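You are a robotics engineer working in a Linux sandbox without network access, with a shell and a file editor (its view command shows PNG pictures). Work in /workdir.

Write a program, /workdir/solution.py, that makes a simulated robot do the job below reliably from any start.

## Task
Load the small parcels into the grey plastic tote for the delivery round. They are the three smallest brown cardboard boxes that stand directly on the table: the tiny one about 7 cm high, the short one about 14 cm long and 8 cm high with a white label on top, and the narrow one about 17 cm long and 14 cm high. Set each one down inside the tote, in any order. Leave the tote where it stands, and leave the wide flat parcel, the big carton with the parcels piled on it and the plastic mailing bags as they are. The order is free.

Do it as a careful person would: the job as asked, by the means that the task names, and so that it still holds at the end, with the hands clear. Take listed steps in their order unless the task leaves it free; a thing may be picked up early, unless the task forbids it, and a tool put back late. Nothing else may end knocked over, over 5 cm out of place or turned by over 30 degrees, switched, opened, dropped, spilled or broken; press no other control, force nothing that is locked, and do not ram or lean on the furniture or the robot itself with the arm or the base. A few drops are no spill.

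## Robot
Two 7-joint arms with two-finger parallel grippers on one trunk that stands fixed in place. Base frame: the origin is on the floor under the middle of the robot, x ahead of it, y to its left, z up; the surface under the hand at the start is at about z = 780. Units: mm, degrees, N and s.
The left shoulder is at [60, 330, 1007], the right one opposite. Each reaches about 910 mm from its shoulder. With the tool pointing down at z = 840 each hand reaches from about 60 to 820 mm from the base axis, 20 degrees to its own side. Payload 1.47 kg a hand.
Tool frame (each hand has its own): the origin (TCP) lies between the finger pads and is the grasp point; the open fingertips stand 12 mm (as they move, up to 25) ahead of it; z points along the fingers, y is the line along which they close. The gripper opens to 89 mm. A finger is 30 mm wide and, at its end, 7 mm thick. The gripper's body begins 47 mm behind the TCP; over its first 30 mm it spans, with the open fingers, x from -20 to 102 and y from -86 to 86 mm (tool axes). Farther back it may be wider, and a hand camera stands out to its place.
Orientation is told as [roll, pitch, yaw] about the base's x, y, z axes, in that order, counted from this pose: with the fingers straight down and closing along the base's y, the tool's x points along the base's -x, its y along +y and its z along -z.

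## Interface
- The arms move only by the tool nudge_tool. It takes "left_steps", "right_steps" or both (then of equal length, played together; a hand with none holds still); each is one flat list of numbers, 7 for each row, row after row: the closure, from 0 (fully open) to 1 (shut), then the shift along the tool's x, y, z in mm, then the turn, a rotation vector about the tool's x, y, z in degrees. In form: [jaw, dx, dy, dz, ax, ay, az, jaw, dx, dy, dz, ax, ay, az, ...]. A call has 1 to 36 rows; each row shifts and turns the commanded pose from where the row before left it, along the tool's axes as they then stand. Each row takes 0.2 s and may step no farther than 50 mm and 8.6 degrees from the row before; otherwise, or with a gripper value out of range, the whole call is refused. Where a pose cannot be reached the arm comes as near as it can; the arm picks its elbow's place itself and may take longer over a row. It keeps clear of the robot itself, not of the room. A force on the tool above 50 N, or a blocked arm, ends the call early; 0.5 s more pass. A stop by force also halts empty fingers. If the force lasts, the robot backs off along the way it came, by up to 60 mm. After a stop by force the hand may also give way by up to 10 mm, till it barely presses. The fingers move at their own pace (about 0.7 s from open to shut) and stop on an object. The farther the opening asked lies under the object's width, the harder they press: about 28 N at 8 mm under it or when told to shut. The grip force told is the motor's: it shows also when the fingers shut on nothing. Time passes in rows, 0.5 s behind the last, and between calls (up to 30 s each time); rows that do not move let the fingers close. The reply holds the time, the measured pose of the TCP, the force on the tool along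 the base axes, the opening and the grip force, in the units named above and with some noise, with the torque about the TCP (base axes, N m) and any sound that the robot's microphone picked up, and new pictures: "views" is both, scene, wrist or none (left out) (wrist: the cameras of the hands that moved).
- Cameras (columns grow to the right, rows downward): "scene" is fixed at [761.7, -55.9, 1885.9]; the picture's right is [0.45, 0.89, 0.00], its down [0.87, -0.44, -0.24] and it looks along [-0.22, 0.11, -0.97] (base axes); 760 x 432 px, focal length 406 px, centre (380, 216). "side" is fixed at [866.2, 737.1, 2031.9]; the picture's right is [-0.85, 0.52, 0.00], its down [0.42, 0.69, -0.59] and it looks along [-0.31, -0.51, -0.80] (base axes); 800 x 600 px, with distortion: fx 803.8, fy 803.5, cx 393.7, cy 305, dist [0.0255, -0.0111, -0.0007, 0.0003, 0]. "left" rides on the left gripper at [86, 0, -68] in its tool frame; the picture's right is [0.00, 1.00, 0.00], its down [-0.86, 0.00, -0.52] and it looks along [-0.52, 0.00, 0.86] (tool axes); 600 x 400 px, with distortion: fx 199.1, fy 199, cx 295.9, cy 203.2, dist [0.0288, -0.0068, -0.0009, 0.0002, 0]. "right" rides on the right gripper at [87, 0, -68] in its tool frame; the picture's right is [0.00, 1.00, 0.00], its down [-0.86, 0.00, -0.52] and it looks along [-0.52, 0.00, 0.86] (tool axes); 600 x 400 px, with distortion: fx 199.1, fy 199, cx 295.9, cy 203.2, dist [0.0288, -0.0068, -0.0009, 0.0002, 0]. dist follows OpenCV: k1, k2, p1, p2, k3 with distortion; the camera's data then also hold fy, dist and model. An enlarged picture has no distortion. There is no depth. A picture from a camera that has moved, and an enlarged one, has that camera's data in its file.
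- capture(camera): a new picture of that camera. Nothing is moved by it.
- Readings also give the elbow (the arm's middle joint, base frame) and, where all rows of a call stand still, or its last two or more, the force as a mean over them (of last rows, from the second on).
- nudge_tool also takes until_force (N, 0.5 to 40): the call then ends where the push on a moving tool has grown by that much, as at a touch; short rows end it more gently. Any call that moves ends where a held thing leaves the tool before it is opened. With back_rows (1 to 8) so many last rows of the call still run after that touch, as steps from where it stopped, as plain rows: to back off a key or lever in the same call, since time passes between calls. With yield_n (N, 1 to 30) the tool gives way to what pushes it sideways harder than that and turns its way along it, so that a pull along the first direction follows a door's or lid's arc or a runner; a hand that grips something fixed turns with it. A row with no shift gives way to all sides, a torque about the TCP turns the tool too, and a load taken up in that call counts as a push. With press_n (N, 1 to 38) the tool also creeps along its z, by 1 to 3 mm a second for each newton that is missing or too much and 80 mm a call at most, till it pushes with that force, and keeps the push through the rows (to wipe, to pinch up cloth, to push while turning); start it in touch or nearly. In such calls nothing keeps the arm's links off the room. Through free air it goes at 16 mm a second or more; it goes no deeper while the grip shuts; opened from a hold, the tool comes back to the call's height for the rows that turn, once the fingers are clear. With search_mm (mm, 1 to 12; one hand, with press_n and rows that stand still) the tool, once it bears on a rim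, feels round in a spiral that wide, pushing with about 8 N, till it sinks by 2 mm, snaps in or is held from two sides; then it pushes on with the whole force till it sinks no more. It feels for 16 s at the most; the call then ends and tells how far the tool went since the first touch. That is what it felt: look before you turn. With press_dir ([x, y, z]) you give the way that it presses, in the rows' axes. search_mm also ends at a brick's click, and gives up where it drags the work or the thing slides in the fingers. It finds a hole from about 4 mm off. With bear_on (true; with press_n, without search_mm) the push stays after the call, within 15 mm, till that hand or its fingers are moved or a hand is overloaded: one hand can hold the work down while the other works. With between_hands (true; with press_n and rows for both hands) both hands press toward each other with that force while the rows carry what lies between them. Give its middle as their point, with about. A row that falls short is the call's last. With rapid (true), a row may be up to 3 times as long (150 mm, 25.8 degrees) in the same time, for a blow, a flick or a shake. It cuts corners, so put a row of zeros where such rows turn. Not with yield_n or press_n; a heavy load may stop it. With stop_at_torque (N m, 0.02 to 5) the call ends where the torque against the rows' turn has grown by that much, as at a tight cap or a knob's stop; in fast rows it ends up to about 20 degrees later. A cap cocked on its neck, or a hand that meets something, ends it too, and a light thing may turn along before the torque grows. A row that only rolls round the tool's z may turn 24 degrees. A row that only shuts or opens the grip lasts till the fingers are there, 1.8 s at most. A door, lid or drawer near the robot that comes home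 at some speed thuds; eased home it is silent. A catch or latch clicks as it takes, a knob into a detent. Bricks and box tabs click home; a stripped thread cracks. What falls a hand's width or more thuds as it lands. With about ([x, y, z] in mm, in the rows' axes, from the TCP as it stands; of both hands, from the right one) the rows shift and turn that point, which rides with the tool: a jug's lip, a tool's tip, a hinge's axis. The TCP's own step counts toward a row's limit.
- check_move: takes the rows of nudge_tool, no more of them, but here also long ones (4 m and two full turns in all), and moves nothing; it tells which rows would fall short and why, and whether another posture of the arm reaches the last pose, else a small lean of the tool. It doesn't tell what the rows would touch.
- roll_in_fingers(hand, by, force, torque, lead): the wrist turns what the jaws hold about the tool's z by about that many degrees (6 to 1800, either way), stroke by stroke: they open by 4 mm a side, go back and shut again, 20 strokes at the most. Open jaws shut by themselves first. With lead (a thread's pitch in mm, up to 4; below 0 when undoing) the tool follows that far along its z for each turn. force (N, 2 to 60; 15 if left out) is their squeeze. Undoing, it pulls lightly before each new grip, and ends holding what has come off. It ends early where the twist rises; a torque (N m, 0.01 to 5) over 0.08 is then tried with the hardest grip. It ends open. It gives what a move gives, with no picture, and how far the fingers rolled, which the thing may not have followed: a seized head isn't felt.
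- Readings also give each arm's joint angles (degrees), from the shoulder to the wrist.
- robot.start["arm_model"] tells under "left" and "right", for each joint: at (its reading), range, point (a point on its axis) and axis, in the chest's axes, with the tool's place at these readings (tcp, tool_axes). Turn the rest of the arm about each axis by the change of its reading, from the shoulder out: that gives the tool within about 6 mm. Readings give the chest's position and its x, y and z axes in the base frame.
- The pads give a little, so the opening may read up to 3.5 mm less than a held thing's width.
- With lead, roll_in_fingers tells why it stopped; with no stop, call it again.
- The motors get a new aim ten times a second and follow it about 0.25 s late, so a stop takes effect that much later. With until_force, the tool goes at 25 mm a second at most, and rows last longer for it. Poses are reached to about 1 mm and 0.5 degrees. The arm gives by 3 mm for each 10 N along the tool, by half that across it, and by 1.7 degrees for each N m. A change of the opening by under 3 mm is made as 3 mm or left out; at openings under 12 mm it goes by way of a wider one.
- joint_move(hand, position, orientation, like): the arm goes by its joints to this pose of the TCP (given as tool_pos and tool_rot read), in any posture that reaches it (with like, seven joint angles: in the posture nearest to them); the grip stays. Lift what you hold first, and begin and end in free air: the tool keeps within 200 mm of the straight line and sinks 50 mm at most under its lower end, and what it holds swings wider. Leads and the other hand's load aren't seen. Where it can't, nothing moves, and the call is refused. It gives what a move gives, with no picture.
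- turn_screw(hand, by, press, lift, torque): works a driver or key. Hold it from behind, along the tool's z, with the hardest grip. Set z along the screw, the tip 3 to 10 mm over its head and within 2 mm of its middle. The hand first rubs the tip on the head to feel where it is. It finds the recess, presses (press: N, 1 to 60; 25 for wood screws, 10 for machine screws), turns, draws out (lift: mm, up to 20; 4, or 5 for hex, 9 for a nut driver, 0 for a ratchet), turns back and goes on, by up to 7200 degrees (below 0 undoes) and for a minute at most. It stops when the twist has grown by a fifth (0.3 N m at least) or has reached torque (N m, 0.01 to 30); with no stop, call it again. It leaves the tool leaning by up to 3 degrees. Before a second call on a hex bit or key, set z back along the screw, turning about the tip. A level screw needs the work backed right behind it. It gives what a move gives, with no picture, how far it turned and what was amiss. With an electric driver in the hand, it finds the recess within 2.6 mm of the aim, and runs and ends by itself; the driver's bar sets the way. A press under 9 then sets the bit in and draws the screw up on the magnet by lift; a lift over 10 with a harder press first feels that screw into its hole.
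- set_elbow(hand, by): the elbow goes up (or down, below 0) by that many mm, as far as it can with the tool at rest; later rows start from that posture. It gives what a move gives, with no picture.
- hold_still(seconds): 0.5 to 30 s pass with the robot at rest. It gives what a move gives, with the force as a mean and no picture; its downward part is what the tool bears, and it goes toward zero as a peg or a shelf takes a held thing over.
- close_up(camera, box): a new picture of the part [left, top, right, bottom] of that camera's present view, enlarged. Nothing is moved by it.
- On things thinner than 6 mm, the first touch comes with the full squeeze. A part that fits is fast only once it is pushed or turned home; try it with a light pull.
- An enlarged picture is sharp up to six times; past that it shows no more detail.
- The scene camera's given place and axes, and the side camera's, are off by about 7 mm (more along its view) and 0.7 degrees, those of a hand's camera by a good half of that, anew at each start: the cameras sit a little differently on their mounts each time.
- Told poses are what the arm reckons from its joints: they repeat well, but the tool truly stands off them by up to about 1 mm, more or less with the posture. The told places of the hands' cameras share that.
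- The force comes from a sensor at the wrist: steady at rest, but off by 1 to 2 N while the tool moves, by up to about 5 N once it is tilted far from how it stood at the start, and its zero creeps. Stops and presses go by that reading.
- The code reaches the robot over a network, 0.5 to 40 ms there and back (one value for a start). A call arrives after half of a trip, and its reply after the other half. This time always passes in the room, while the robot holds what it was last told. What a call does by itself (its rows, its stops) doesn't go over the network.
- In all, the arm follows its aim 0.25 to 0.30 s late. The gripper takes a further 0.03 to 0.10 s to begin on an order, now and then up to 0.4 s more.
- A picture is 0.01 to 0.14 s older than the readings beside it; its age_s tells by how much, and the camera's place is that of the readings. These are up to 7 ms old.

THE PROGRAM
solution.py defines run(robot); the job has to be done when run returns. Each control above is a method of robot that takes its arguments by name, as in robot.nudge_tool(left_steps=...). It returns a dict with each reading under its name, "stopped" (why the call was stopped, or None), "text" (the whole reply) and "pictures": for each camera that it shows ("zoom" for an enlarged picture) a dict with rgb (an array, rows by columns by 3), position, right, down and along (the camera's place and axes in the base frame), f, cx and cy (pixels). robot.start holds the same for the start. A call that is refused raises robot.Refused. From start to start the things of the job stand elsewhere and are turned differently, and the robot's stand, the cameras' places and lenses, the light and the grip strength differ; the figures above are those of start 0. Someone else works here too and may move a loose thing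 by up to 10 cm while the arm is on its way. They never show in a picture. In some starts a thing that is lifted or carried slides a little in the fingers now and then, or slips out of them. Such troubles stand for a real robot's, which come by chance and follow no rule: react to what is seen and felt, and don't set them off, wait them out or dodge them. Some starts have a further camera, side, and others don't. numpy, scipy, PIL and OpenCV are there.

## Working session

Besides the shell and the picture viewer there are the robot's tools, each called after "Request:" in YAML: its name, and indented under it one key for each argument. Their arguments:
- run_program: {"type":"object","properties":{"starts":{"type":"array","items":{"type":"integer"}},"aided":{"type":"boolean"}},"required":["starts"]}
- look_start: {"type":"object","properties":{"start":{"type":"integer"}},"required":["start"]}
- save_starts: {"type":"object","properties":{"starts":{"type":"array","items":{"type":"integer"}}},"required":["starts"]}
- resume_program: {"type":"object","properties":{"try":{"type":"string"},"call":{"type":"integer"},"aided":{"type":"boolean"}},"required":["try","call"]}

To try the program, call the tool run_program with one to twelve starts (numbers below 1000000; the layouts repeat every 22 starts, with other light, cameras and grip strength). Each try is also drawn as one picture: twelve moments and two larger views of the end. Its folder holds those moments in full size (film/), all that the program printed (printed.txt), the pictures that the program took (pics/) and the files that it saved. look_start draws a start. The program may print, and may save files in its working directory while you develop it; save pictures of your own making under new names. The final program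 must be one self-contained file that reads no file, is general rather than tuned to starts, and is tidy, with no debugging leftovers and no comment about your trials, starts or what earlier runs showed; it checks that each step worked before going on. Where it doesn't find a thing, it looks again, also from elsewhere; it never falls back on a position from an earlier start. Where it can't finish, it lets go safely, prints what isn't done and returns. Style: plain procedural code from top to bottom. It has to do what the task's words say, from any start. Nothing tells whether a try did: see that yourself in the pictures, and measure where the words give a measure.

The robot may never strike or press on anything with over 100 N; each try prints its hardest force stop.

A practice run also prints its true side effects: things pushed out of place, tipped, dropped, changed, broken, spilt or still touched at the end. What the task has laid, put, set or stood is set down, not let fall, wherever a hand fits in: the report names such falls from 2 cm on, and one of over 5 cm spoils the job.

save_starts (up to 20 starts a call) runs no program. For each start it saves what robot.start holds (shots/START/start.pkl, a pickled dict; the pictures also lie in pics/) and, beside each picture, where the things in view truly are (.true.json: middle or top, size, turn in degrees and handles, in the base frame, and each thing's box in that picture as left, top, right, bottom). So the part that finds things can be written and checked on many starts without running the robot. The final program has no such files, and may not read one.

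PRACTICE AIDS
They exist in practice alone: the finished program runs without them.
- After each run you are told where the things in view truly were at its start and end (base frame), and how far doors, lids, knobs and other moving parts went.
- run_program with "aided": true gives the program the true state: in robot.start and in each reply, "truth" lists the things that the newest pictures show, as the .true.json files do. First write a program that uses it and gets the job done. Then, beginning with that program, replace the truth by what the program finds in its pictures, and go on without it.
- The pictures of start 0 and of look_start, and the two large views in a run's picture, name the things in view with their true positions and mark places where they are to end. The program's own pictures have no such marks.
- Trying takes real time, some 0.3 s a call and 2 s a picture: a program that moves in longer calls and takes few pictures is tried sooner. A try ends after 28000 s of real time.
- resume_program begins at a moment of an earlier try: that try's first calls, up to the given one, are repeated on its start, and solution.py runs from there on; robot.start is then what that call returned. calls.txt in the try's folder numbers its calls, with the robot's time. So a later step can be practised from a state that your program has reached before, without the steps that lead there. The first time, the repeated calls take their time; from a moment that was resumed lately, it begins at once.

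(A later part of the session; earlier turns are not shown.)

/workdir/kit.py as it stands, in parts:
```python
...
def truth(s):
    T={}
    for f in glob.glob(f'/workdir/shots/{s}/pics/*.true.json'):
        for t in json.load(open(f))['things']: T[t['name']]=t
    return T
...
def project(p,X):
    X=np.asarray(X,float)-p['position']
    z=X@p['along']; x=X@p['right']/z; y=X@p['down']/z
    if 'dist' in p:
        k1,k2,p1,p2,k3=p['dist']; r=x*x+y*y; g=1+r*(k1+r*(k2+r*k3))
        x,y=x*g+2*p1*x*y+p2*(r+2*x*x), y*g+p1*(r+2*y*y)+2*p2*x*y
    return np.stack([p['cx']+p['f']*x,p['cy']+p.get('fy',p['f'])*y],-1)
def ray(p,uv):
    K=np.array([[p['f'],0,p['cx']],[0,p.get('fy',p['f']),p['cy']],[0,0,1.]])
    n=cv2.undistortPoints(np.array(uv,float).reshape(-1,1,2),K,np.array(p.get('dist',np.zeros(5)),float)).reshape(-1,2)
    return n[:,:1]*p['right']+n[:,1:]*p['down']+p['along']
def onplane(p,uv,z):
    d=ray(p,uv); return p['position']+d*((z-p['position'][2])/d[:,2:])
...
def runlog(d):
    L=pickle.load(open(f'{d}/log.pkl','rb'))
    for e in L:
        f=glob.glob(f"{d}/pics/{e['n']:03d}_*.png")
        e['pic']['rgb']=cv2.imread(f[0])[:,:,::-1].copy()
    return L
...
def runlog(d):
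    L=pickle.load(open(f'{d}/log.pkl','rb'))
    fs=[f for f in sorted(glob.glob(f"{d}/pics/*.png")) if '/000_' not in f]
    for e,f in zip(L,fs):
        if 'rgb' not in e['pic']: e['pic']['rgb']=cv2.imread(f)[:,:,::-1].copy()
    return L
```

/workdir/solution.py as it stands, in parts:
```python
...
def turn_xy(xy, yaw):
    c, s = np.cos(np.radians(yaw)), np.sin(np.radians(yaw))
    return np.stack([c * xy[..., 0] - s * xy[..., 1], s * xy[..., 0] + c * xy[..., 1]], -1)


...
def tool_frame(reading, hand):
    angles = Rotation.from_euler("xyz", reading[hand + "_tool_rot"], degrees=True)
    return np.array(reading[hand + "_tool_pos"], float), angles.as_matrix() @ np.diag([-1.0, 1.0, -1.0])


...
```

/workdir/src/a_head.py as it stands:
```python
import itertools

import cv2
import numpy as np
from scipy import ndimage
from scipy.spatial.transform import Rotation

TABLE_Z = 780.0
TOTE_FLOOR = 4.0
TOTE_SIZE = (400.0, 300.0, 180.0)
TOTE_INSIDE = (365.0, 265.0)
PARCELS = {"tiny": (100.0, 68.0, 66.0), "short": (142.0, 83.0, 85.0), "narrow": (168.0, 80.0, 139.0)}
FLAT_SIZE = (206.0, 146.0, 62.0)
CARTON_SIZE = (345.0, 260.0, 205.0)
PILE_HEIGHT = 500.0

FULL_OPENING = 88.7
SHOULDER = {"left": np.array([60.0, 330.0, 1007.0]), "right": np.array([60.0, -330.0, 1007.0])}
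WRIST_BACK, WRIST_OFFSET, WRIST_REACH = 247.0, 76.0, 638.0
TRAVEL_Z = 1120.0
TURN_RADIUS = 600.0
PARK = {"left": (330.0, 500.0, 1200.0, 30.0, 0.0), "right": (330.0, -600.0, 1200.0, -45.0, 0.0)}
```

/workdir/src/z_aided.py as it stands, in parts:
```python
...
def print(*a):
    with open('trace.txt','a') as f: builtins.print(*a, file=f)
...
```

View /workdir/runs/008_start19/film.png

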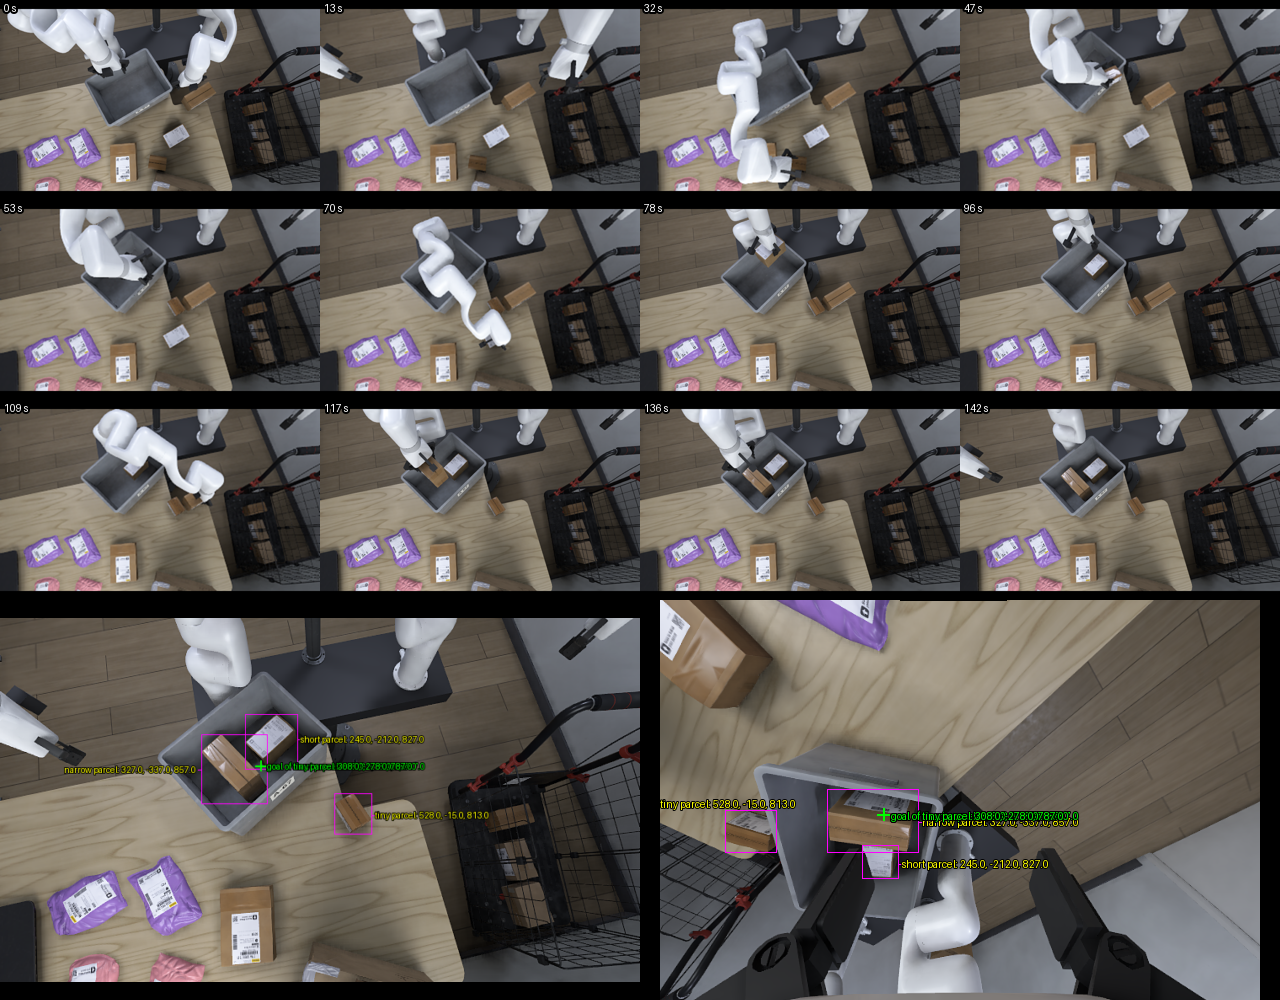

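```bash
cd /workdir; sed -n '1,26p' runs/008_start19/trace.txt | cut -c1-330; python3 -c "
from kit import *
L=runlog('runs/008_start19')
for e in L[:16]: print(e['tag'],e['cam'],e['reading']['t'],e['truth']['tote box']['centre'],e['truth']['tote box']['yaw'])
"
```

```text
  [7.2] right n=33 {} pose=[330.3, -600.4, 1200.3, -45.0, -0.1] w=89.0 g=0.0 F=[-0.2, -0.1, -0.2] T=[0.02, -0.03, 0.0] q=[6, -18, -39, 91, -11, 103, 11] stop=
  [13.0] left n=26 {} pose=[560.2, 169.5, 1200.5, -24.9, 35.3] w=89.0 g=0.0 F=[0.4, 0.7, 0.5] T=[-0.08, 0.07, -0.11] q=[10, -15, 5, 109, 9, 52, -13] stop=
  [16.0] left n=12 {} pose=[330.9, 501.3, 1201.1, 29.9, 0.0] w=89.0 g=0.1 F=[0.2, 0.0, 0.4] T=[0.01, 0.04, 0.0] q=[-12, -25, -13, 101, -6, 103, 4] stop=
  [19.0] right n=12 {} pose=[420.2, -249.6, 1200.2, -0.2, 25.0] w=89.0 g=0.1 F=[-0.1, 0.1, 0.0] T=[0.0, 0.0, -0.03] q=[25, -37, -5, 119, -12, 74, 22] stop=
  [21.2] right n=8 {} pose=[600.1, -319.9, 1200.2, 15.0, 40.0] w=89.0 g=0.0 F=[0.3, 0.2, -0.3] T=[0.01, 0.02, -0.08] q=[32, -17, -29, 111, 1, 45, -15] stop=
  [24.4] right n=13 {} pose=[558.8, 59.7, 1201.5, 0.2, 34.9] w=89.0 g=0.0 F=[0.1, 0.4, 0.1] T=[-0.02, 0.04, -0.07] q=[38, 14, 10, 73, -29, 70, 51] stop=
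PLAN tiny right (180, 35, np.float64(20.0)) [373.0, -135.0, 784.0, 289.0, 100.0, 68.0, 66.0] 6.8 8.8 cpu 2.8
  [32.2] right n=22 {} pose=[814.1, -216.5, 976.5, 69.1, 35.4] w=81.9 g=0.1 F=[-0.2, 0.1, -0.3] T=[0.02, -0.02, -0.08] q=[3, 60, -14, 33, 46, 77, -78] stop=
  [33.1] right n=0 {'elbow': ([340.0, -326.0, 1107.0], [340.0, -326.0, 1107.0])} pose=[814.1, -216.5, 976.3, 69.2, 35.4] w=81.9 g=0.2 F=[-0.3, 0.1, -0.4] T=[0.03, -0.05, -0.09] q=[3, 60, -14, 33, 46, 77, -78] stop=
     TEXT ['right hand out of reach, approached as far as the arm can: row 1']
  [34.9] right n=6 {} pose=[815.5, -216.5, 877.8, 68.8, 35.2] w=81.9 g=0.1 F=[0.0, 0.2, -0.3] T=[0.01, 0.01, -0.06] q=[6, 62, -16, 46, 51, 68, -86] stop=
  [38.7] right n=16 {'until_force': 6} pose=[815.1, -216.4, 830.0, 68.8, 34.8] w=81.9 g=0.1 F=[0.0, 0.0, -0.3] T=[0.04, 0.01, -0.06] q=[7, 65, -15, 48, 52, 64, -89] stop=
  [40.0] right n=3 {} pose=[815.1, -216.4, 830.3, 68.8, 34.8] w=67.8 g=22.7 F=[0.0, 0.1, 0.2] T=[0.0, 0.01, -0.07] q=[7, 65, -15, 48, 52, 64, -89] stop=
  [42.8] right n=11 {} pose=[814.3, -217.0, 1054.4, 69.0, 38.4] w=67.8 g=22.8 F=[0.0, 0.2, -1.1] T=[0.01, 0.02, -0.07] q=[3, 56, -13, 31, 47, 78, -78] stop=
  [47.0] right n=18 {} pose=[379.7, -153.8, 1053.3, 109.1, 34.7] w=67.8 g=23.2 F=[-0.4, -0.2, -1.1] T=[0.03, -0.04, -0.07] q=[24, -22, -13, 129, 30, 79, -105] stop=
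TILTED {'name': 'tiny parcel', 'centre': [373.0, -134.0, 1001.0], 'size': [100.0, 68.0, 66.0], 'yaw': -72.0, 'tilt': 9, 'foot_top_z': [960.0, 1041.0]}
TILTED {'name': 'tiny parcel', 'centre': [373.0, -134.0, 1001.0], 'size': [100.0, 68.0, 66.0], 'yaw': -72.0, 'tilt': 9, 'foot_top_z': [960.0, 1041.0]}
TOTE MOVED [-99.  -7.   0.  16.   0.   0.   0.]
  [48.5] right n=13 {'until_force': 6} pose=[379.6, -154.6, 1041.9, 109.0, 34.9] w=67.8 g=22.7 F=[0.1, -0.2, 0.4] T=[-0.01, -0.1, -0.07] q=[24, -22, -13, 131, 30, 78, -106] stop=stopped in row 2 (right hand): the force on the tool changed by as much as was asked; the commanded pose now lies on the row's lin
LANDED 208.1500000000001
  [49.9] right n=3 {} pose=[379.8, -153.6, 1041.9, 109.0, 34.9] w=82.6 g=0.0 F=[-0.1, 0.0, -0.3] T=[0.02, -0.01, -0.03] q=[24, -22, -13, 131, 30, 77, -106] stop=
     TEXT ['heard: thud']
  [51.8] right n=7 {} pose=[379.4, -153.6, 1092.4, 109.0, 34.9] w=82.6 g=0.0 F=[-0.2, -0.2, -0.2] T=[0.04, -0.01, -0.05] q=[24, -22, -13, 124, 30, 84, -102] stop=
  [53.1] right n=4 {} pose=[380.2, -153.8, 1119.2, 109.0, 34.7] w=82.6 g=0.0 F=[-0.1, -0.2, 0.0] T=[0.04, 0.01, -0.04] q=[24, -22, -14, 118, 29, 88, -100] stop=
  [54.5] right n=3 {} pose=[380.0, -153.8, 1119.5, 109.0, 34.7] w=89.0 g=0.2 F=[0.1, 0.1, -0.1] T=[0.0, 0.02, -0.03] q=[24, -22, -14, 118, 29, 88, -100] stop=
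TILTED {'name': 'tiny parcel', 'centre': [528.0, -15.0, 813.0], 'size': [100.0, 68.0, 66.0], 'yaw': 19.0, 'tilt': 180, 'foot_top_z': [780.0, 846.0]}
surveyL left 13.0 [378.0, -260.0, 870.0] 109.0
parked scene 16.0 [378.0, -260.0, 870.0] 109.0
survey0 right 19.0 [378.0, -260.0, 870.0] 109.0
survey1 right 21.2 [378.0, -260.0, 870.0] 109.0
survey2 right 24.4 [378.0, -260.0, 870.0] 109.0
high_tiny right 33.1 [378.0, -260.0, 870.0] 109.0
low_tiny right 34.9 [378.0, -260.0, 870.0] 109.0
lowzoom_tiny right 34.9 [378.0, -260.0, 870.0] 109.0
shut_tiny right 40.0 [378.0, -260.0, 870.0] 109.0
held_tiny right 47.0 [279.0, -267.0, 870.0] 125.0
over_tiny scene 47.0 [279.0, -267.0, 870.0] 125.0
after_tiny right 54.5 [279.0, -267.0, 870.0] 125.0
after_tiny scene 54.5 [279.0, -267.0, 870.0] 125.0
high_short right 63.5 [279.0, -267.0, 870.0] 125.0
low_short right 65.3 [279.0, -267.0, 870.0] 125.0
lowzoom_short right 65.3 [279.0, -267.0, 870.0] 125.0
```

```bash
cd /workdir
cat >> kit.py <<'E'
NAMES={"tiny parcel":"tiny","short parcel":"short","narrow parcel":"narrow","tote box":"tote","wide flat parcel":"flat"}
def tbox(t):
    a,b,h=t['size']; c=t['centre']
    return np.array([c[0],c[1],c[2]-h/2,t['yaw']+(90 if b>a else 0),max(a,b),min(a,b),h],float)
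def tworld(T):
    w={n:tbox(T[k]) for k,n in NAMES.items() if k in T}
    if 'flat' in w:
        c,s=np.cos(np.radians(64)),np.sin(np.radians(64))
        w['carton']=np.array([w['flat'][0]+102+c*172.5+s*130,w['flat'][1]+161+s*172.5-c*130,780,64,345,260,205])
    return w
RUNS=[f'runs/007_start{s}' for s in (2,3,4,5,6,7,9)]+['runs/006_start0']+[f'runs/008_start{s}' for s in (8,10,11,12,13,14,15,16,18,19,20,21)]
E
cat > c1.py <<'E'
from kit import *
import sys; sys.path.insert(0,'.')
import solution as S
def cast(p,boxes):
    h,w=p['rgb'].shape[:2]; uv=np.stack(np.meshgrid(np.arange(w),np.arange(h)),-1).reshape(-1,2)
    d=ray(p,uv); o=p['position']; best=np.full(len(d),1e9); lab=np.full(len(d),-1); top=np.zeros(len(d),bool)
    for i,b in enumerate(boxes):
        dd=np.c_[S.turn_xy(d[:,:2],-b[3]),d[:,2]]; oo=np.r_[S.turn_xy(o[:2]-b[:2],-b[3]),o[2]-b[2]-b[6]/2]
        t1=(-b[4:]/2-oo)/dd; t2=(b[4:]/2-oo)/dd; tn=np.minimum(t1,t2); tf=np.maximum(t1,t2).min(1)
        hit=(tn.max(1)<tf)&(tn.max(1)>0)&(tn.max(1)<best); best[hit]=tn.max(1)[hit]; lab[hit]=i; top[hit]=tn.argmax(1)[hit]==2
    P=onplane(p,uv,780)
    return lab.reshape(h,w),top.reshape(h,w),P.reshape(h,w,3)
canvas=np.full((900,1500,3),255,np.uint8)
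cols={'tiny':(255,0,0),'short':(0,160,0),'narrow':(0,0,255),'tote':(120,120,120),'flat':(255,0,255),'carton':(0,0,0),'table':(230,200,0),'label':(0,220,220)}
rng=np.random.default_rng(0)
for d in RUNS:
    L=runlog(d); out=[]
    for e in L:
        if e['tag'] not in('survey1','survey2','surveyL'): continue
        p=e['pic']; w=tworld(e['truth']); names=list(w); lab,top,P=cast(p,[w[n] for n in names])
        lg=np.log(cv2.GaussianBlur(p['rgb'].astype(np.float32),(0,0),1.2)+2)
        F=np.stack([lg[...,1],lg[...,0]-lg[...,1],lg[...,1]-lg[...,2]],-1)
        ok=np.zeros(lab.shape,bool); ok[:230]=1
        tb=ok&(lab<0)&(P[...,0]>600)&(P[...,0]<900)&(P[...,1]>-450)&(P[...,1]<150)
        ref=np.median(F[tb],0); out.append(ref.round(2).tolist())
        M={n:ok&(lab==i) for i,n in enumerate(names)}; M['table']=tb; M['label']=M['short']&top; M['short']=M['short']&~top; M['carton']&=~top
        for n,m in M.items():
            m=cv2.erode(m.astype(np.uint8),np.ones((5,5)))>0
            if m.sum()<10: continue
            f=F[m][rng.integers(m.sum(),size=40)]-ref
            for a in f:
                cv2.circle(canvas,(int(300+a[1]*900),int(450-a[2]*800)),1,cols[n],-1)
                cv2.circle(canvas,(int(1050+a[1]*900),int(300-a[0]*250)),1,cols[n],-1)
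    print(d,out)
cv2.imwrite('my/a.png',canvas[:,:,::-1])
E
python3 c1.py
```

```text
runs/007_start2 [[4.679999828338623, 0.05000000074505806, 0.1599999964237213], [4.760000228881836, 0.05000000074505806, 0.15000000596046448]]
runs/007_start3 [[4.269999980926514, 0.14000000059604645, 0.28999999165534973], [4.329999923706055, 0.14000000059604645, 0.28999999165534973]]
runs/007_start4 [[4.590000152587891, 0.09000000357627869, 0.18000000715255737], [4.630000114440918, 0.07999999821186066, 0.1599999964237213]]
runs/007_start5 [[4.480000019073486, 0.10000000149011612, 0.1899999976158142], [4.670000076293945, 0.09000000357627869, 0.18000000715255737]]
runs/007_start6 [[4.53000020980835, 0.1599999964237213, 0.23000000417232513], [4.639999866485596, 0.15000000596046448, 0.20999999344348907]]
runs/007_start7 [[4.519999980926514, 0.07999999821186066, 0.20999999344348907], [4.429999828338623, 0.07999999821186066, 0.20999999344348907]]
runs/007_start9 [[4.25, 0.10000000149011612, 0.23000000417232513], [4.289999961853027, 0.10000000149011612, 0.2199999988079071]]
runs/006_start0 [[4.510000228881836, 0.07000000029802322, 0.17000000178813934], [4.550000190734863, 0.05999999865889549, 0.1599999964237213]]
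runs/008_start8 [[4.679999828338623, 0.10000000149011612, 0.20000000298023224], [4.53000020980835, 0.11999999731779099, 0.23000000417232513], [4.559999942779541, 0.11999999731779099, 0.23000000417232513]]Traceback (most recent call last):
  File "/workdir/c1.py", line 26, in <module>
    M={n:ok&(lab==i) for i,n in enumerate(names)}; M['table']=tb; M['label']=M['short']&top; M['short']=M['short']&~top; M['carton']&=~top
                                                                                                                         ~^^^^^^^^^^
KeyError: 'carton'
```

View /workdir/my/a.png

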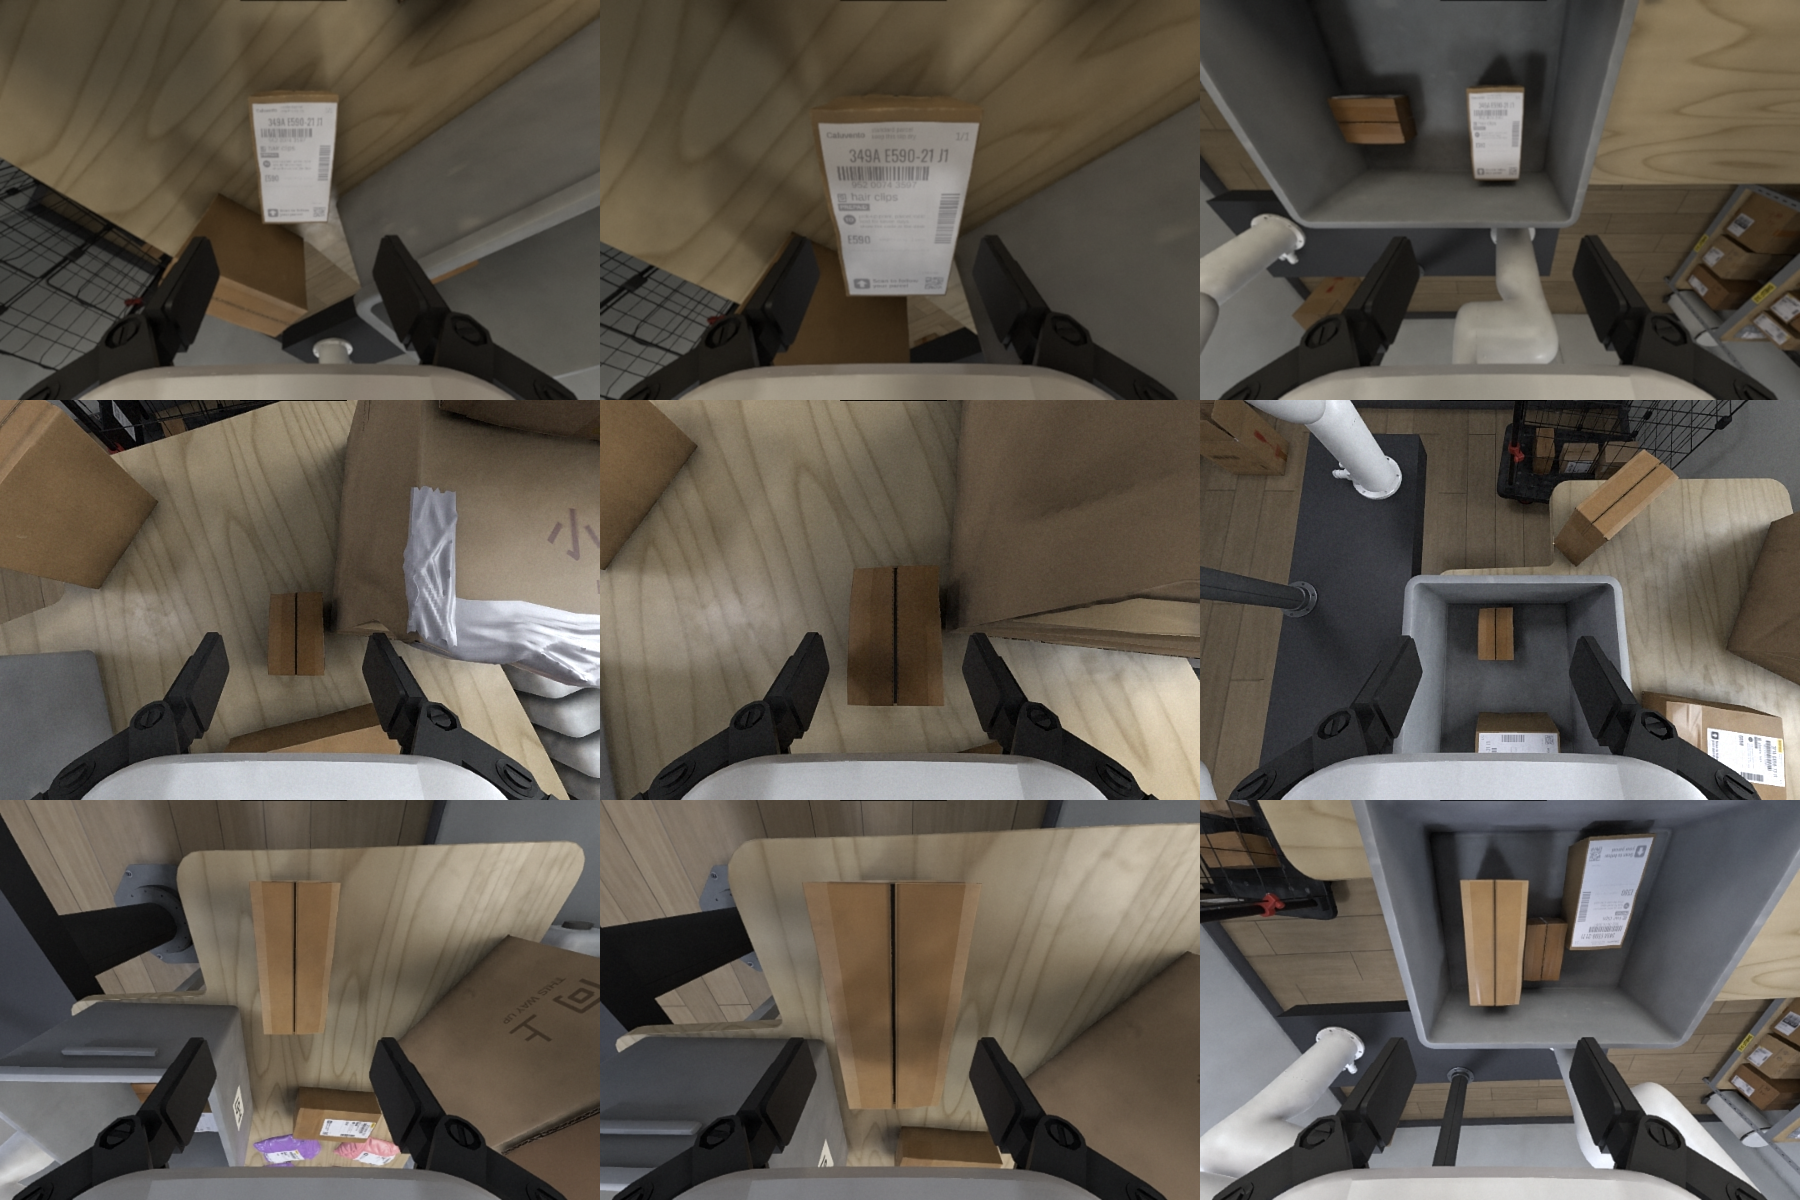

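```bash
cd /workdir; cat >> kit.py <<'E'
_runlog=runlog
def runlog(d):
    L=_runlog(d); s=int(d.split('start')[-1]); fl=None
    for e in L[::-1]:
        fl=e['truth'].get('wide flat parcel',fl)
    for s2 in (s,s+22,s%22):
        if fl is None and glob.glob(f'/workdir/shots/{s2}'): fl=truth(s2).get('wide flat parcel')
    for e in L:
        if fl: e['truth'].setdefault('wide flat parcel',fl)
    return L
E
sed -i "s/out.append(ref.round(2).tolist())/out.append(np.float64(ref).round(2).tolist())/; s/; M\['carton'\]&=~top/; M['carton']=M.get('carton',tb\&False)\&~top/" c1.py; python3 c1.py | tail -12
```

```text
runs/008_start8 [[4.68, 0.1, 0.2], [4.53, 0.12, 0.23], [4.56, 0.12, 0.23]]
runs/008_start10 [[4.78, 0.09, 0.17], [4.23, 0.08, 0.19], [4.33, 0.07, 0.17]]
runs/008_start11 [[4.69, 0.13, 0.25], [4.72, 0.07, 0.23], [4.65, 0.07, 0.23]]
runs/008_start12 [[5.05, 0.07, 0.22], [4.59, 0.09, 0.23], [4.7, 0.08, 0.21]]
runs/008_start13 [[4.53, 0.14, 0.28], [4.52, 0.15, 0.27], [4.52, 0.15, 0.27]]
runs/008_start14 [[4.52, 0.11, 0.23], [4.31, 0.08, 0.2], [4.33, 0.08, 0.2]]
runs/008_start15 [[4.69, 0.08, 0.22], [4.47, 0.1, 0.24], [4.65, 0.09, 0.21]]
runs/008_start16 [[4.6, 0.09, 0.16], [4.36, 0.04, 0.12], [4.46, 0.04, 0.11]]
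runs/008_start18 [[4.46, 0.1, 0.22], [4.3, 0.0, 0.16], [4.28, -0.01, 0.14]]
runs/008_start19 [[4.83, 0.09, 0.22], [4.76, 0.12, 0.19], [4.72, 0.13, 0.19]]
runs/008_start20 [[4.51, 0.13, 0.25], [4.33, 0.1, 0.24], [4.25, 0.09, 0.22]]
runs/008_start21 [[4.68, 0.1, 0.21], [4.61, 0.05, 0.19], [4.57, 0.04, 0.18]]
```

View /workdir/my/a.png

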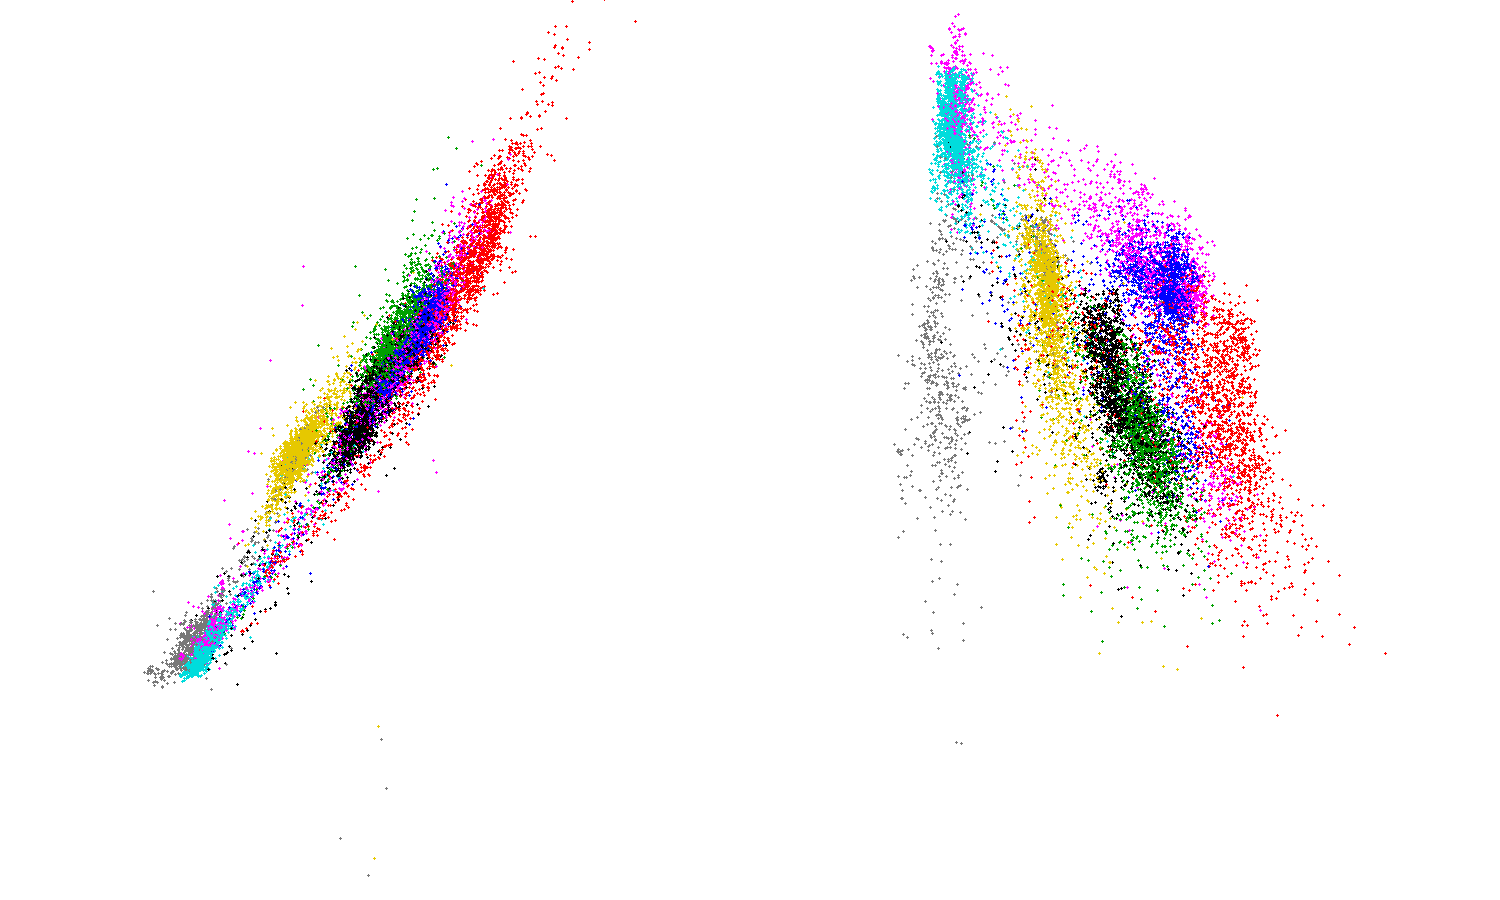

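```bash
cd /workdir; cat > c2.py <<'E'
from kit import *
import solution as S
ims=[]
for d,tag in (('runs/008_start11','lowzoom_narrow'),('runs/008_start13','lowzoom_tiny')):
    L=runlog(d); e=[e for e in L if e['tag']==tag][0]; p=e['pic']; h=e['cam']
    pos,ax=S.tool_frame(e['reading'],h); w=e['reading'][h+'_width']
    print(((p['position']-pos)@ax).round(2),(p['along']@ax).round(4),(p['right']@ax).round(4),p['f'],p['cx'],p['cy'],w)
    e=[e for e in L if e['tag']==tag.replace('lowzoom','high')][0]; p=e['pic']
    pos,ax=S.tool_frame(e['reading'],h)
    im=np.clip((p['rgb']/255.)**0.55*255,0,255).astype(np.uint8); k=5
    im=cv2.resize(im,None,fx=k,fy=k,interpolation=cv2.INTER_CUBIC)
    for s in(-1,1):
        for P,c in (([[15,w/2,-25],[15,w/2,12],[-15,w/2,12],[-15,w/2,-25]],(0,255,0)),([[15,w/2,12],[15,w/2+7,12],[15,w/2+7,-25]],(255,0,0))):
            P=np.array(P)*[1,s,1]
            uv=(project(p,pos+P@ax.T)+.5)*k-.5
            cv2.polylines(im,[np.round(uv*16).astype(np.int32)],False,c,1,cv2.LINE_AA,4)
    ims.append(im[220*k:340*k,130*k:470*k])
cv2.imwrite('my/a.png',np.vstack(ims)[:,:,::-1])
E
python3 c2.py
```

```text
[ 86.4    0.41 -68.  ] [-5.186e-01  2.000e-04  8.551e-01] [-3.0000e-04  1.0001e+00 -5.0000e-04] 397.4 292.2 262.6 88.8
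[ 87.22   0.92 -68.69] [-0.517   0.0009  0.856 ] [ 7.e-04  1.e+00 -6.e-04] 397.4 292.2 262.6 82.1
```

View /workdir/my/a.png

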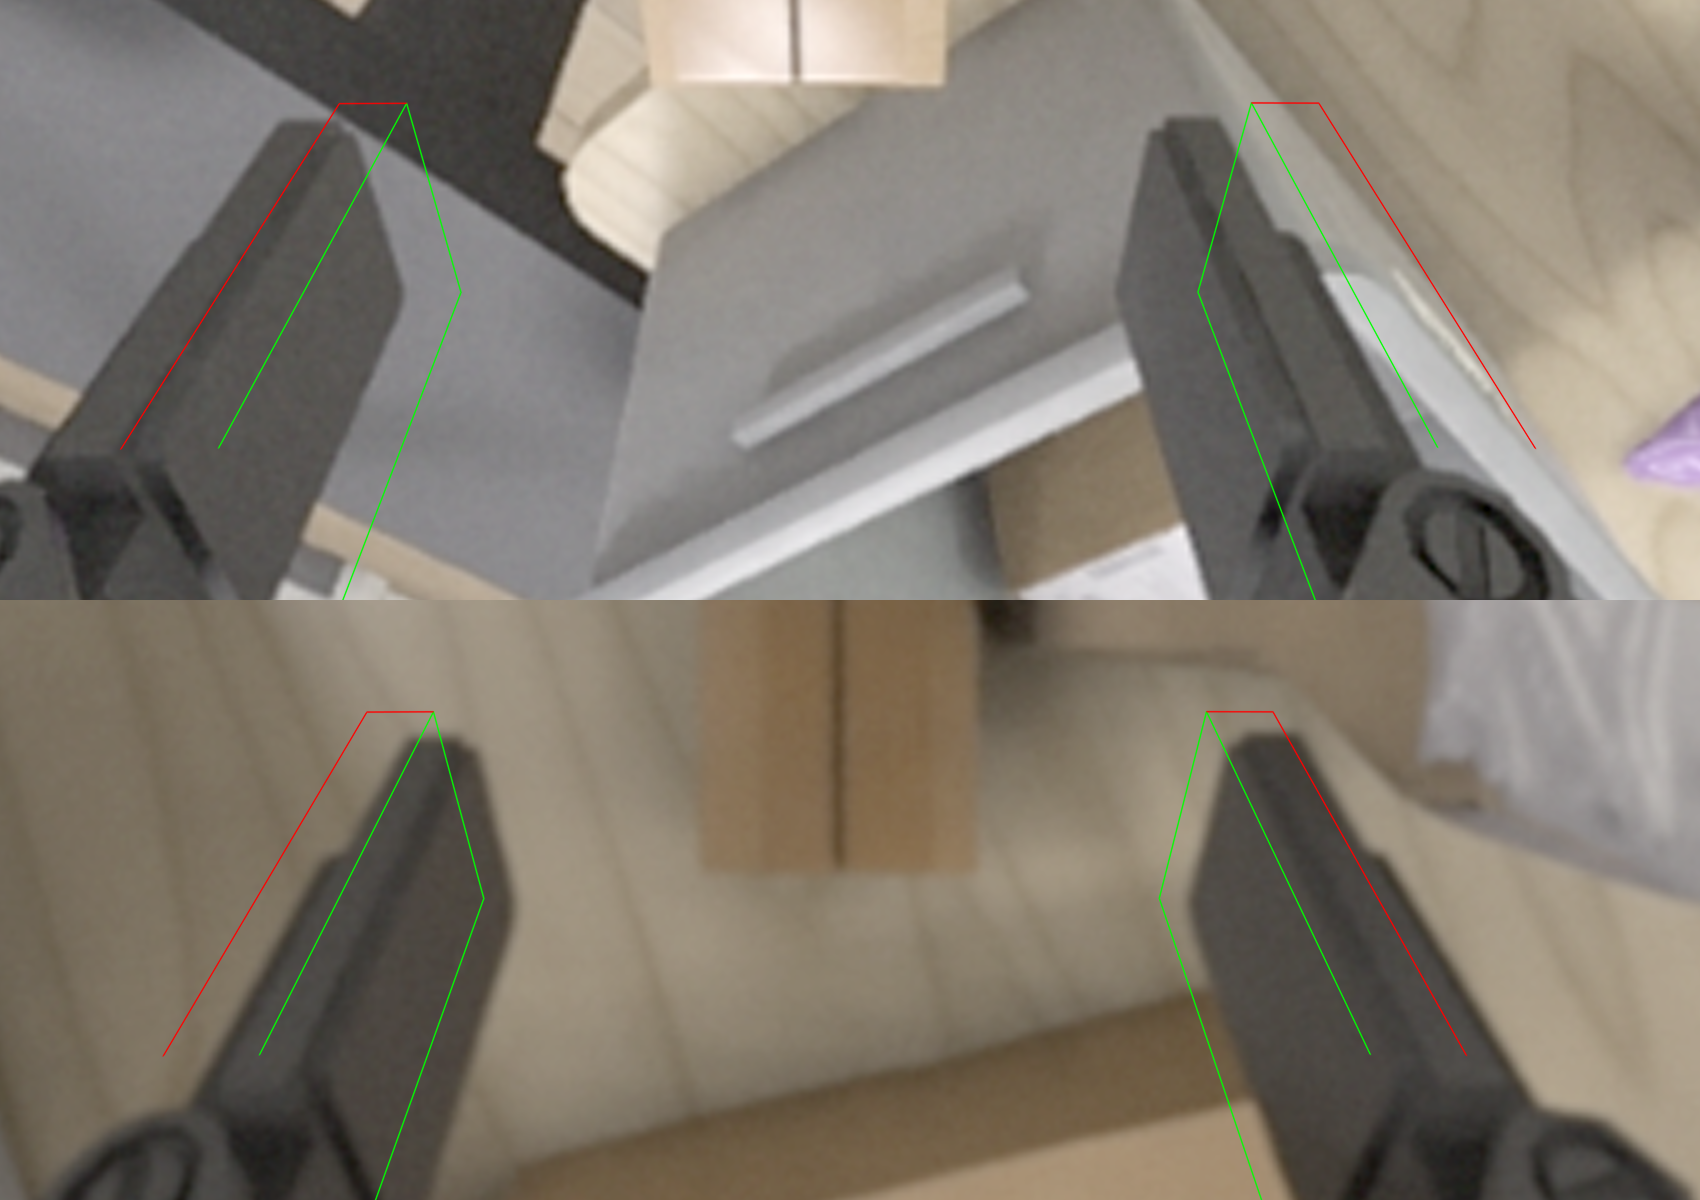

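```bash
cd /workdir; cat > src/c_see.py <<'E'


# ---------------------------------------------------------------- pictures

def project(view, points):
    """Pixels and depths of base-frame points."""
    local = (points - view["position"]) @ view["axes"].T
    return view["centre"] + view["focal"] * local[..., :2] / np.maximum(local[..., 2:], 1), local[..., 2]


def sample(image, pixels):
    """Values of an image at pixels of any shape; zero outside it."""
    rows = pixels.reshape(len(pixels), -1, 2).astype(np.float32)
    return cv2.remap(image, rows, None, cv2.INTER_LINEAR).reshape(pixels.shape[:-1] + image.shape[2:])


def blur(image, sigma):
    return cv2.GaussianBlur(image, (0, 0), sigma)


def tones(rgb):
    """Log brightness and two log colour ratios."""
    red, green, blue = np.moveaxis(np.log(rgb + 3), -1, 0)
    return np.dstack([green, red - green, green - blue])


def edge_field(rgb):
    """Thin edges as vectors at twice their normal's angle, with a length that saturates at 1."""
    smooth = tones(blur(rgb, 1.0) + 4) * np.float32([1, 3, 2])
    dy, dx = np.gradient(smooth, axis=(0, 1))
    field = np.dstack([(dx * dx - dy * dy).sum(-1), (2 * dx * dy).sum(-1)])
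    power = np.linalg.norm(field, axis=-1) + 1e-9
    ridge = (power / cv2.dilate(power, np.ones((3, 3)))) ** 3
    return field * (ridge / (power + EDGE_CONTRAST ** 2))[..., None]


def materials(rgb, table):
    """How much each pixel looks like cardboard, label and grey plastic (-1..1), given the table's tones."""
    light, red, yellow = np.moveaxis(tones(blur(rgb, 1.2)) - table, -1, 0)
    card = np.minimum((red - 0.3 * yellow - 0.03) / 0.015, (yellow - red + 0.15) / 0.05)
    neutral = np.minimum((-0.1 - yellow) / 0.05, (0.1 - np.abs(red + 0.11)) / 0.03)
    label, plastic = np.minimum(neutral, light / 0.15), np.minimum(neutral, (light + 1.5) / 0.2)
    return np.clip(np.dstack([card, label, plastic]), -1, 1).astype(np.float32)


def view_from(picture):
    """An undistorted picture with its camera and its edges, thin and widened."""
    focal, centre = np.array([picture["f"], picture.get("fy", picture["f"])]), np.array([picture["cx"], picture["cy"]])
    lens = np.array([[focal[0], 0, centre[0]], [0, focal[1], centre[1]], [0, 0, 1]])
    rgb = cv2.undistort(np.asarray(picture["rgb"], np.float32), lens, np.array(picture.get("dist", [0.0] * 5)))
    thin = edge_field(rgb)
    wide = 4 * blur(thin, 2.5)
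    wide /= np.maximum(np.linalg.norm(wide, axis=-1, keepdims=True), 1)
    return {"position": np.array(picture["position"], float), "focal": focal, "centre": centre, "rgb": rgb,
            "axes": np.array([picture["right"], picture["down"], picture["along"]], float),
            "thin": 1.2 * blur(thin, 0.8), "wide": wide, "clear": np.full(rgb.shape[:2], 5000, np.float32)}


def edge_match(view, lines, width):
    """For each piece of these polylines: how well an edge lies on it, its seen length, and whether it is in view."""
    pixels, depth = project(view, lines)
    middle, depth = (pixels[..., 1:, :] + pixels[..., :-1, :]) / 2, np.minimum(depth[..., 1:], depth[..., :-1])
    du, dv = np.moveaxis(np.diff(pixels, axis=-2), -1, 0)
    square = du * du + dv * dv + 1e-9
    field = sample(view[width], middle)
    match = (field[..., 0] * (dv * dv - du * du) - 2 * field[..., 1] * du * dv) / square
    return match, np.sqrt(square) * depth / view["focal"][0] * in_view(view, middle, depth)


def in_view(view, pixels, depth):
    return (depth > 20) & (depth < sample(view["clear"], pixels) + 5)


def polylines(segments, pieces):
    segments = np.array(segments, float)
    return np.linspace(segments[:, 0], segments[:, 1], pieces + 1, axis=1)


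def climb(score, starts, unit, steps):
    """Raise a score by moving each start along the rows of unit, in ever finer steps."""
    moves = np.array(list(itertools.product((0, -1, 1), repeat=len(unit)))) @ unit
    for step in steps:
        for _ in range(6):
            tried = starts[:, None] + step * moves
            scores = score(tried.reshape(-1, tried.shape[-1])).reshape(tried.shape[:2])
            starts = tried[np.arange(len(tried)), scores.argmax(1)]
            if not scores.argmax(1).any():
                break
    return starts, scores.max(1)


def mount_error(views):
    """How far the hand's camera sits from its told place (tool axes), judged by the wide open fingers."""
    y = FULL_OPENING / 2
    outline = np.array([[(-14, y, -25), (-14, y, -7)], [(-14, y, -7), (-14, y, 11)], [(-13, y, 11.5), (12, y, 11.5)],
                        [(14, y + 2.5, 12), (14, y + 7, 12)], [(14, y + 8, 10), (14, y + 8, -2)],
                        [(14, y + 10, -6), (14, y + 10, -24)]])
    lines = polylines(np.concatenate([outline, outline * [1, -1, 1]]), 8)

    def score(errors, width):
        total = 0
        for view in views:
            match, weight = edge_match(view, (lines - errors[:, None, None]) @ view["tool"][1].T + view["tool"][0], width)
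            total = total + (match * weight).sum((1, 2))
        return total

    grid = np.array(list(itertools.product(range(-9, 10, 3), range(-12, 13, 2), range(-9, 10, 3))), float)
    errors = grid[np.argsort(-score(grid, "wide"))[:4]]
    errors, _ = climb(lambda e: score(e, "wide"), errors, np.eye(3), (1.5, 0.7))
    errors, scores = climb(lambda e: score(e, "thin"), errors, np.eye(3), (0.5, 0.25, 0.1))
    return errors[scores.argmax()]
E
cat > mk.py <<'E'
import sys,types,glob
def load(*parts):
    m=types.ModuleType('S'); exec(compile(''.join(open(glob.glob(f'/workdir/src/{p}_*.py')[0]).read() for p in parts),'S','exec'),m.__dict__); return m
E
sed -i 's/^FULL_OPENING = 88.7/EDGE_CONTRAST = 0.03\n\nFULL_OPENING = 88.7/' src/a_head.py
cat > c3.py <<'E'
from kit import *
import mk,time; S=mk.load('a','b','c','d','e')
np.set_printoptions(precision=1,suppress=True,linewidth=200)
allE=[]
for d in RUNS:
    L=runlog(d)
    for h in('left','right'):
        V=[]
        for e in L:
            if e['cam']==h and not e['zoom'] and e['reading'][h+'_width']>88 and e['tag'][:4] in('surv','high'):
                v=S.view_from(e['pic']); v['tool']=S.tool_frame(e['reading'],h); V.append(v)
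        if not V: continue
        t=time.time(); E=S.mount_error(V); one=np.array([S.mount_error([v]) for v in V]); allE.append(E)
        print(d[5:],h,len(V),E,'single dev',np.abs(one-E).max(0),round(time.time()-t,1))
print(np.mean(allE,0),np.std(allE,0))
E
python3 c3.py
```

```text
007_start2 right 5 [-0.8 -0.7  7.8] single dev [0.8 0.3 0.2] 0.3
007_start3 left 1 [ 3.2 -1.1  2.5] single dev [0. 0. 0.] 0.1
007_start3 right 4 [-4.9  1.2  1.9] single dev [0.8 0.5 0.3] 0.2
007_start4 left 4 [-6.2  0.4  3.6] single dev [0.6 0.3 0.3] 0.2
007_start4 right 3 [-6.   2.2  1.9] single dev [0.2 0.1 0.6] 0.2
007_start5 left 1 [ 1.6 -0.5 -4.6] single dev [0. 0. 0.] 0.0
007_start5 right 4 [-2.1 -0.2 -2.6] single dev [0.2 0.3 0.4] 0.2
007_start6 left 6 [-0.7 -3.1  2.6] single dev [0.4 0.2 0.3] 0.3
007_start6 right 5 [-4.9 -0.2  2.6] single dev [0.6 0.4 0.6] 0.2
007_start7 left 1 [-4.3  2.4  4.6] single dev [0. 0. 0.] 0.0
007_start7 right 4 [-4.5  6.6  0.1] single dev [5.2 3.2 4.7] 0.3
007_start9 right 5 [-4.1  3.  -0.6] single dev [1.3 0.3 0.3] 0.2
006_start0 left 1 [-3.   1.9  4.5] single dev [0. 0. 0.] 0.1
006_start0 right 5 [1.9 1.4 2.4] single dev [0.6 0.1 0.6] 0.3
008_start8 left 2 [-3.5  1.6  0.8] single dev [0.1 0.2 0.6] 0.1
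008_start8 right 4 [ 2.1  4.4 -6.4] single dev [0.3 0.9 0.7] 0.2
008_start10 left 3 [3.  1.8 0.2] single dev [0.2 0.2 0.3] 0.2
008_start10 right 4 [-1.1  2.2 -2.2] single dev [0.2 0.1 0.4] 0.2
008_start11 left 2 [ 4.6  8.3 -3.6] single dev [0.3 0.2 0. ] 0.1
008_start11 right 4 [-1.  -1.2  2. ] single dev [0.4 0.3 0.2] 0.2
008_start12 left 1 [ 1.9 -2.2  1.4] single dev [0. 0. 0.] 0.1
008_start12 right 6 [ 2.  -0.6 -2.1] single dev [0.5 0.2 0.7] 0.3
008_start13 left 3 [-5.5  3.5  1.8] single dev [0.2 0.2 0.1] 0.1
008_start13 right 4 [ 3.  -2.9  2.4] single dev [0.9 0.6 0.4] 0.2
008_start14 left 1 [ 4.2  1.2 -2.5] single dev [0. 0. 0.] 0.0
008_start14 right 5 [3.5 2.1 0.7] single dev [0.5 0.6 0.2] 0.4
008_start15 left 1 [ 0.4 -1.3  6.1] single dev [0. 0. 0.] 0.0
008_start15 right 5 [-0.7 -1.4  5.1] single dev [0.5 0.2 0.4] 0.3
008_start16 left 2 [0.  2.4 5.4] single dev [0.1 0.2 0.8] 0.1
008_start16 right 4 [-0.3  5.  -0.1] single dev [0.7 0.2 0.4] 0.2
008_start18 left 1 [ 1.1  0.5 -1.7] single dev [0. 0. 0.] 0.1
008_start18 right 5 [-1.9  0.9 -3. ] single dev [0.2 0.1 0.2] 0.3
008_start19 left 1 [0.  3.1 1.1] single dev [0. 0. 0.] 0.1
008_start19 right 5 [-0.3  2.   5.1] single dev [1.1 1.  0.3] 0.3
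008_start20 left 2 [ 1.9  0.2 -5.1] single dev [0.1 0.2 0.2] 0.1
008_start20 right 4 [-4.   0.8 10.2] single dev [0.3 0.1 0.4] 0.2
008_start21 left 2 [ 2.2 -0.4 -1.7] single dev [0.5 0.2 1. ] 0.1
008_start21 right 5 [-3.5  0.6 -2.4] single dev [1.  0.7 0.8] 0.3
[-0.7  1.2  1. ] [3.1 2.4 3.6]
```

```bash
cd /workdir; cat >> kit.py <<'E'
def views_of(S,L):
    """all hand views of a log, calibrated"""
    out=[]
    for h in('left','right'):
        V=[]
        for e in L:
            if e['cam']==h and not e['zoom']:
                v=S.view_from(e['pic']); v['tool']=S.tool_frame(e['reading'],h); v['e']=e; v['tag']=e['tag']; v['hand']=h; v['width']=e['reading'][h+'_width']; V.append(v)
        W=[v for v in V if v['width']>88 and v['tag'][:4] in('surv','high','afte')][:4]
        if not W: continue
        E=S.mount_error(W)
        for v in V: v['position']=v['position']+v['tool'][1]@E
        out+=V
    return sorted(out,key=lambda v:v['e']['n'])
E
sed -i 's/range(-9, 10, 3), range(-12, 13, 2), range(-9, 10, 3)/range(-12, 13, 2), repeat=3/; s/np.argsort(-score(grid, "wide"))\[:4\]/np.argsort(-score(grid, "wide"))[:8]/' src/c_see.py
cat > c4.py <<'E'
from kit import *
import mk,time; S=mk.load('a','b','c','d','e')
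ims=[]
for d in RUNS[8:13]:
    V=views_of(S,runlog(d)); col=[]
    for n in('short','tiny','narrow'):
        v=[v for v in V if v['tag']=='low_'+n][0]; b=tworld(v['e']['truth'])[n]
        g=np.stack(np.meshgrid(np.arange(-55,55,1/3)+1/6,np.arange(-b[4]/2-8,b[4]/2+8,1/3)+1/6),-1)[...,::-1]
        P=np.concatenate([b[:2]+S.turn_xy(g,b[3]),np.full(g.shape[:2]+(1,),b[2]+b[6])],-1)
        im=np.clip(S.sample(v['rgb'],S.project(v,P)[0])*1.5,0,255).astype(np.uint8)
        H=im.shape[0]
        for y in range(24,H-24,16):
            for x in(165-b[5]*1.5,165+b[5]*1.5): im[y:y+5,int(x)]=(0,255,0)
        im[24,60:270:4]=(0,255,0); im[H-24,60:270:4]=(0,255,0)
        col.append(im)
    ims.append(np.vstack(col))
cv2.imwrite('my/a.png',np.hstack(ims)[:,:,::-1])
E
python3 c4.py && echo ok
```

```text
ok
```

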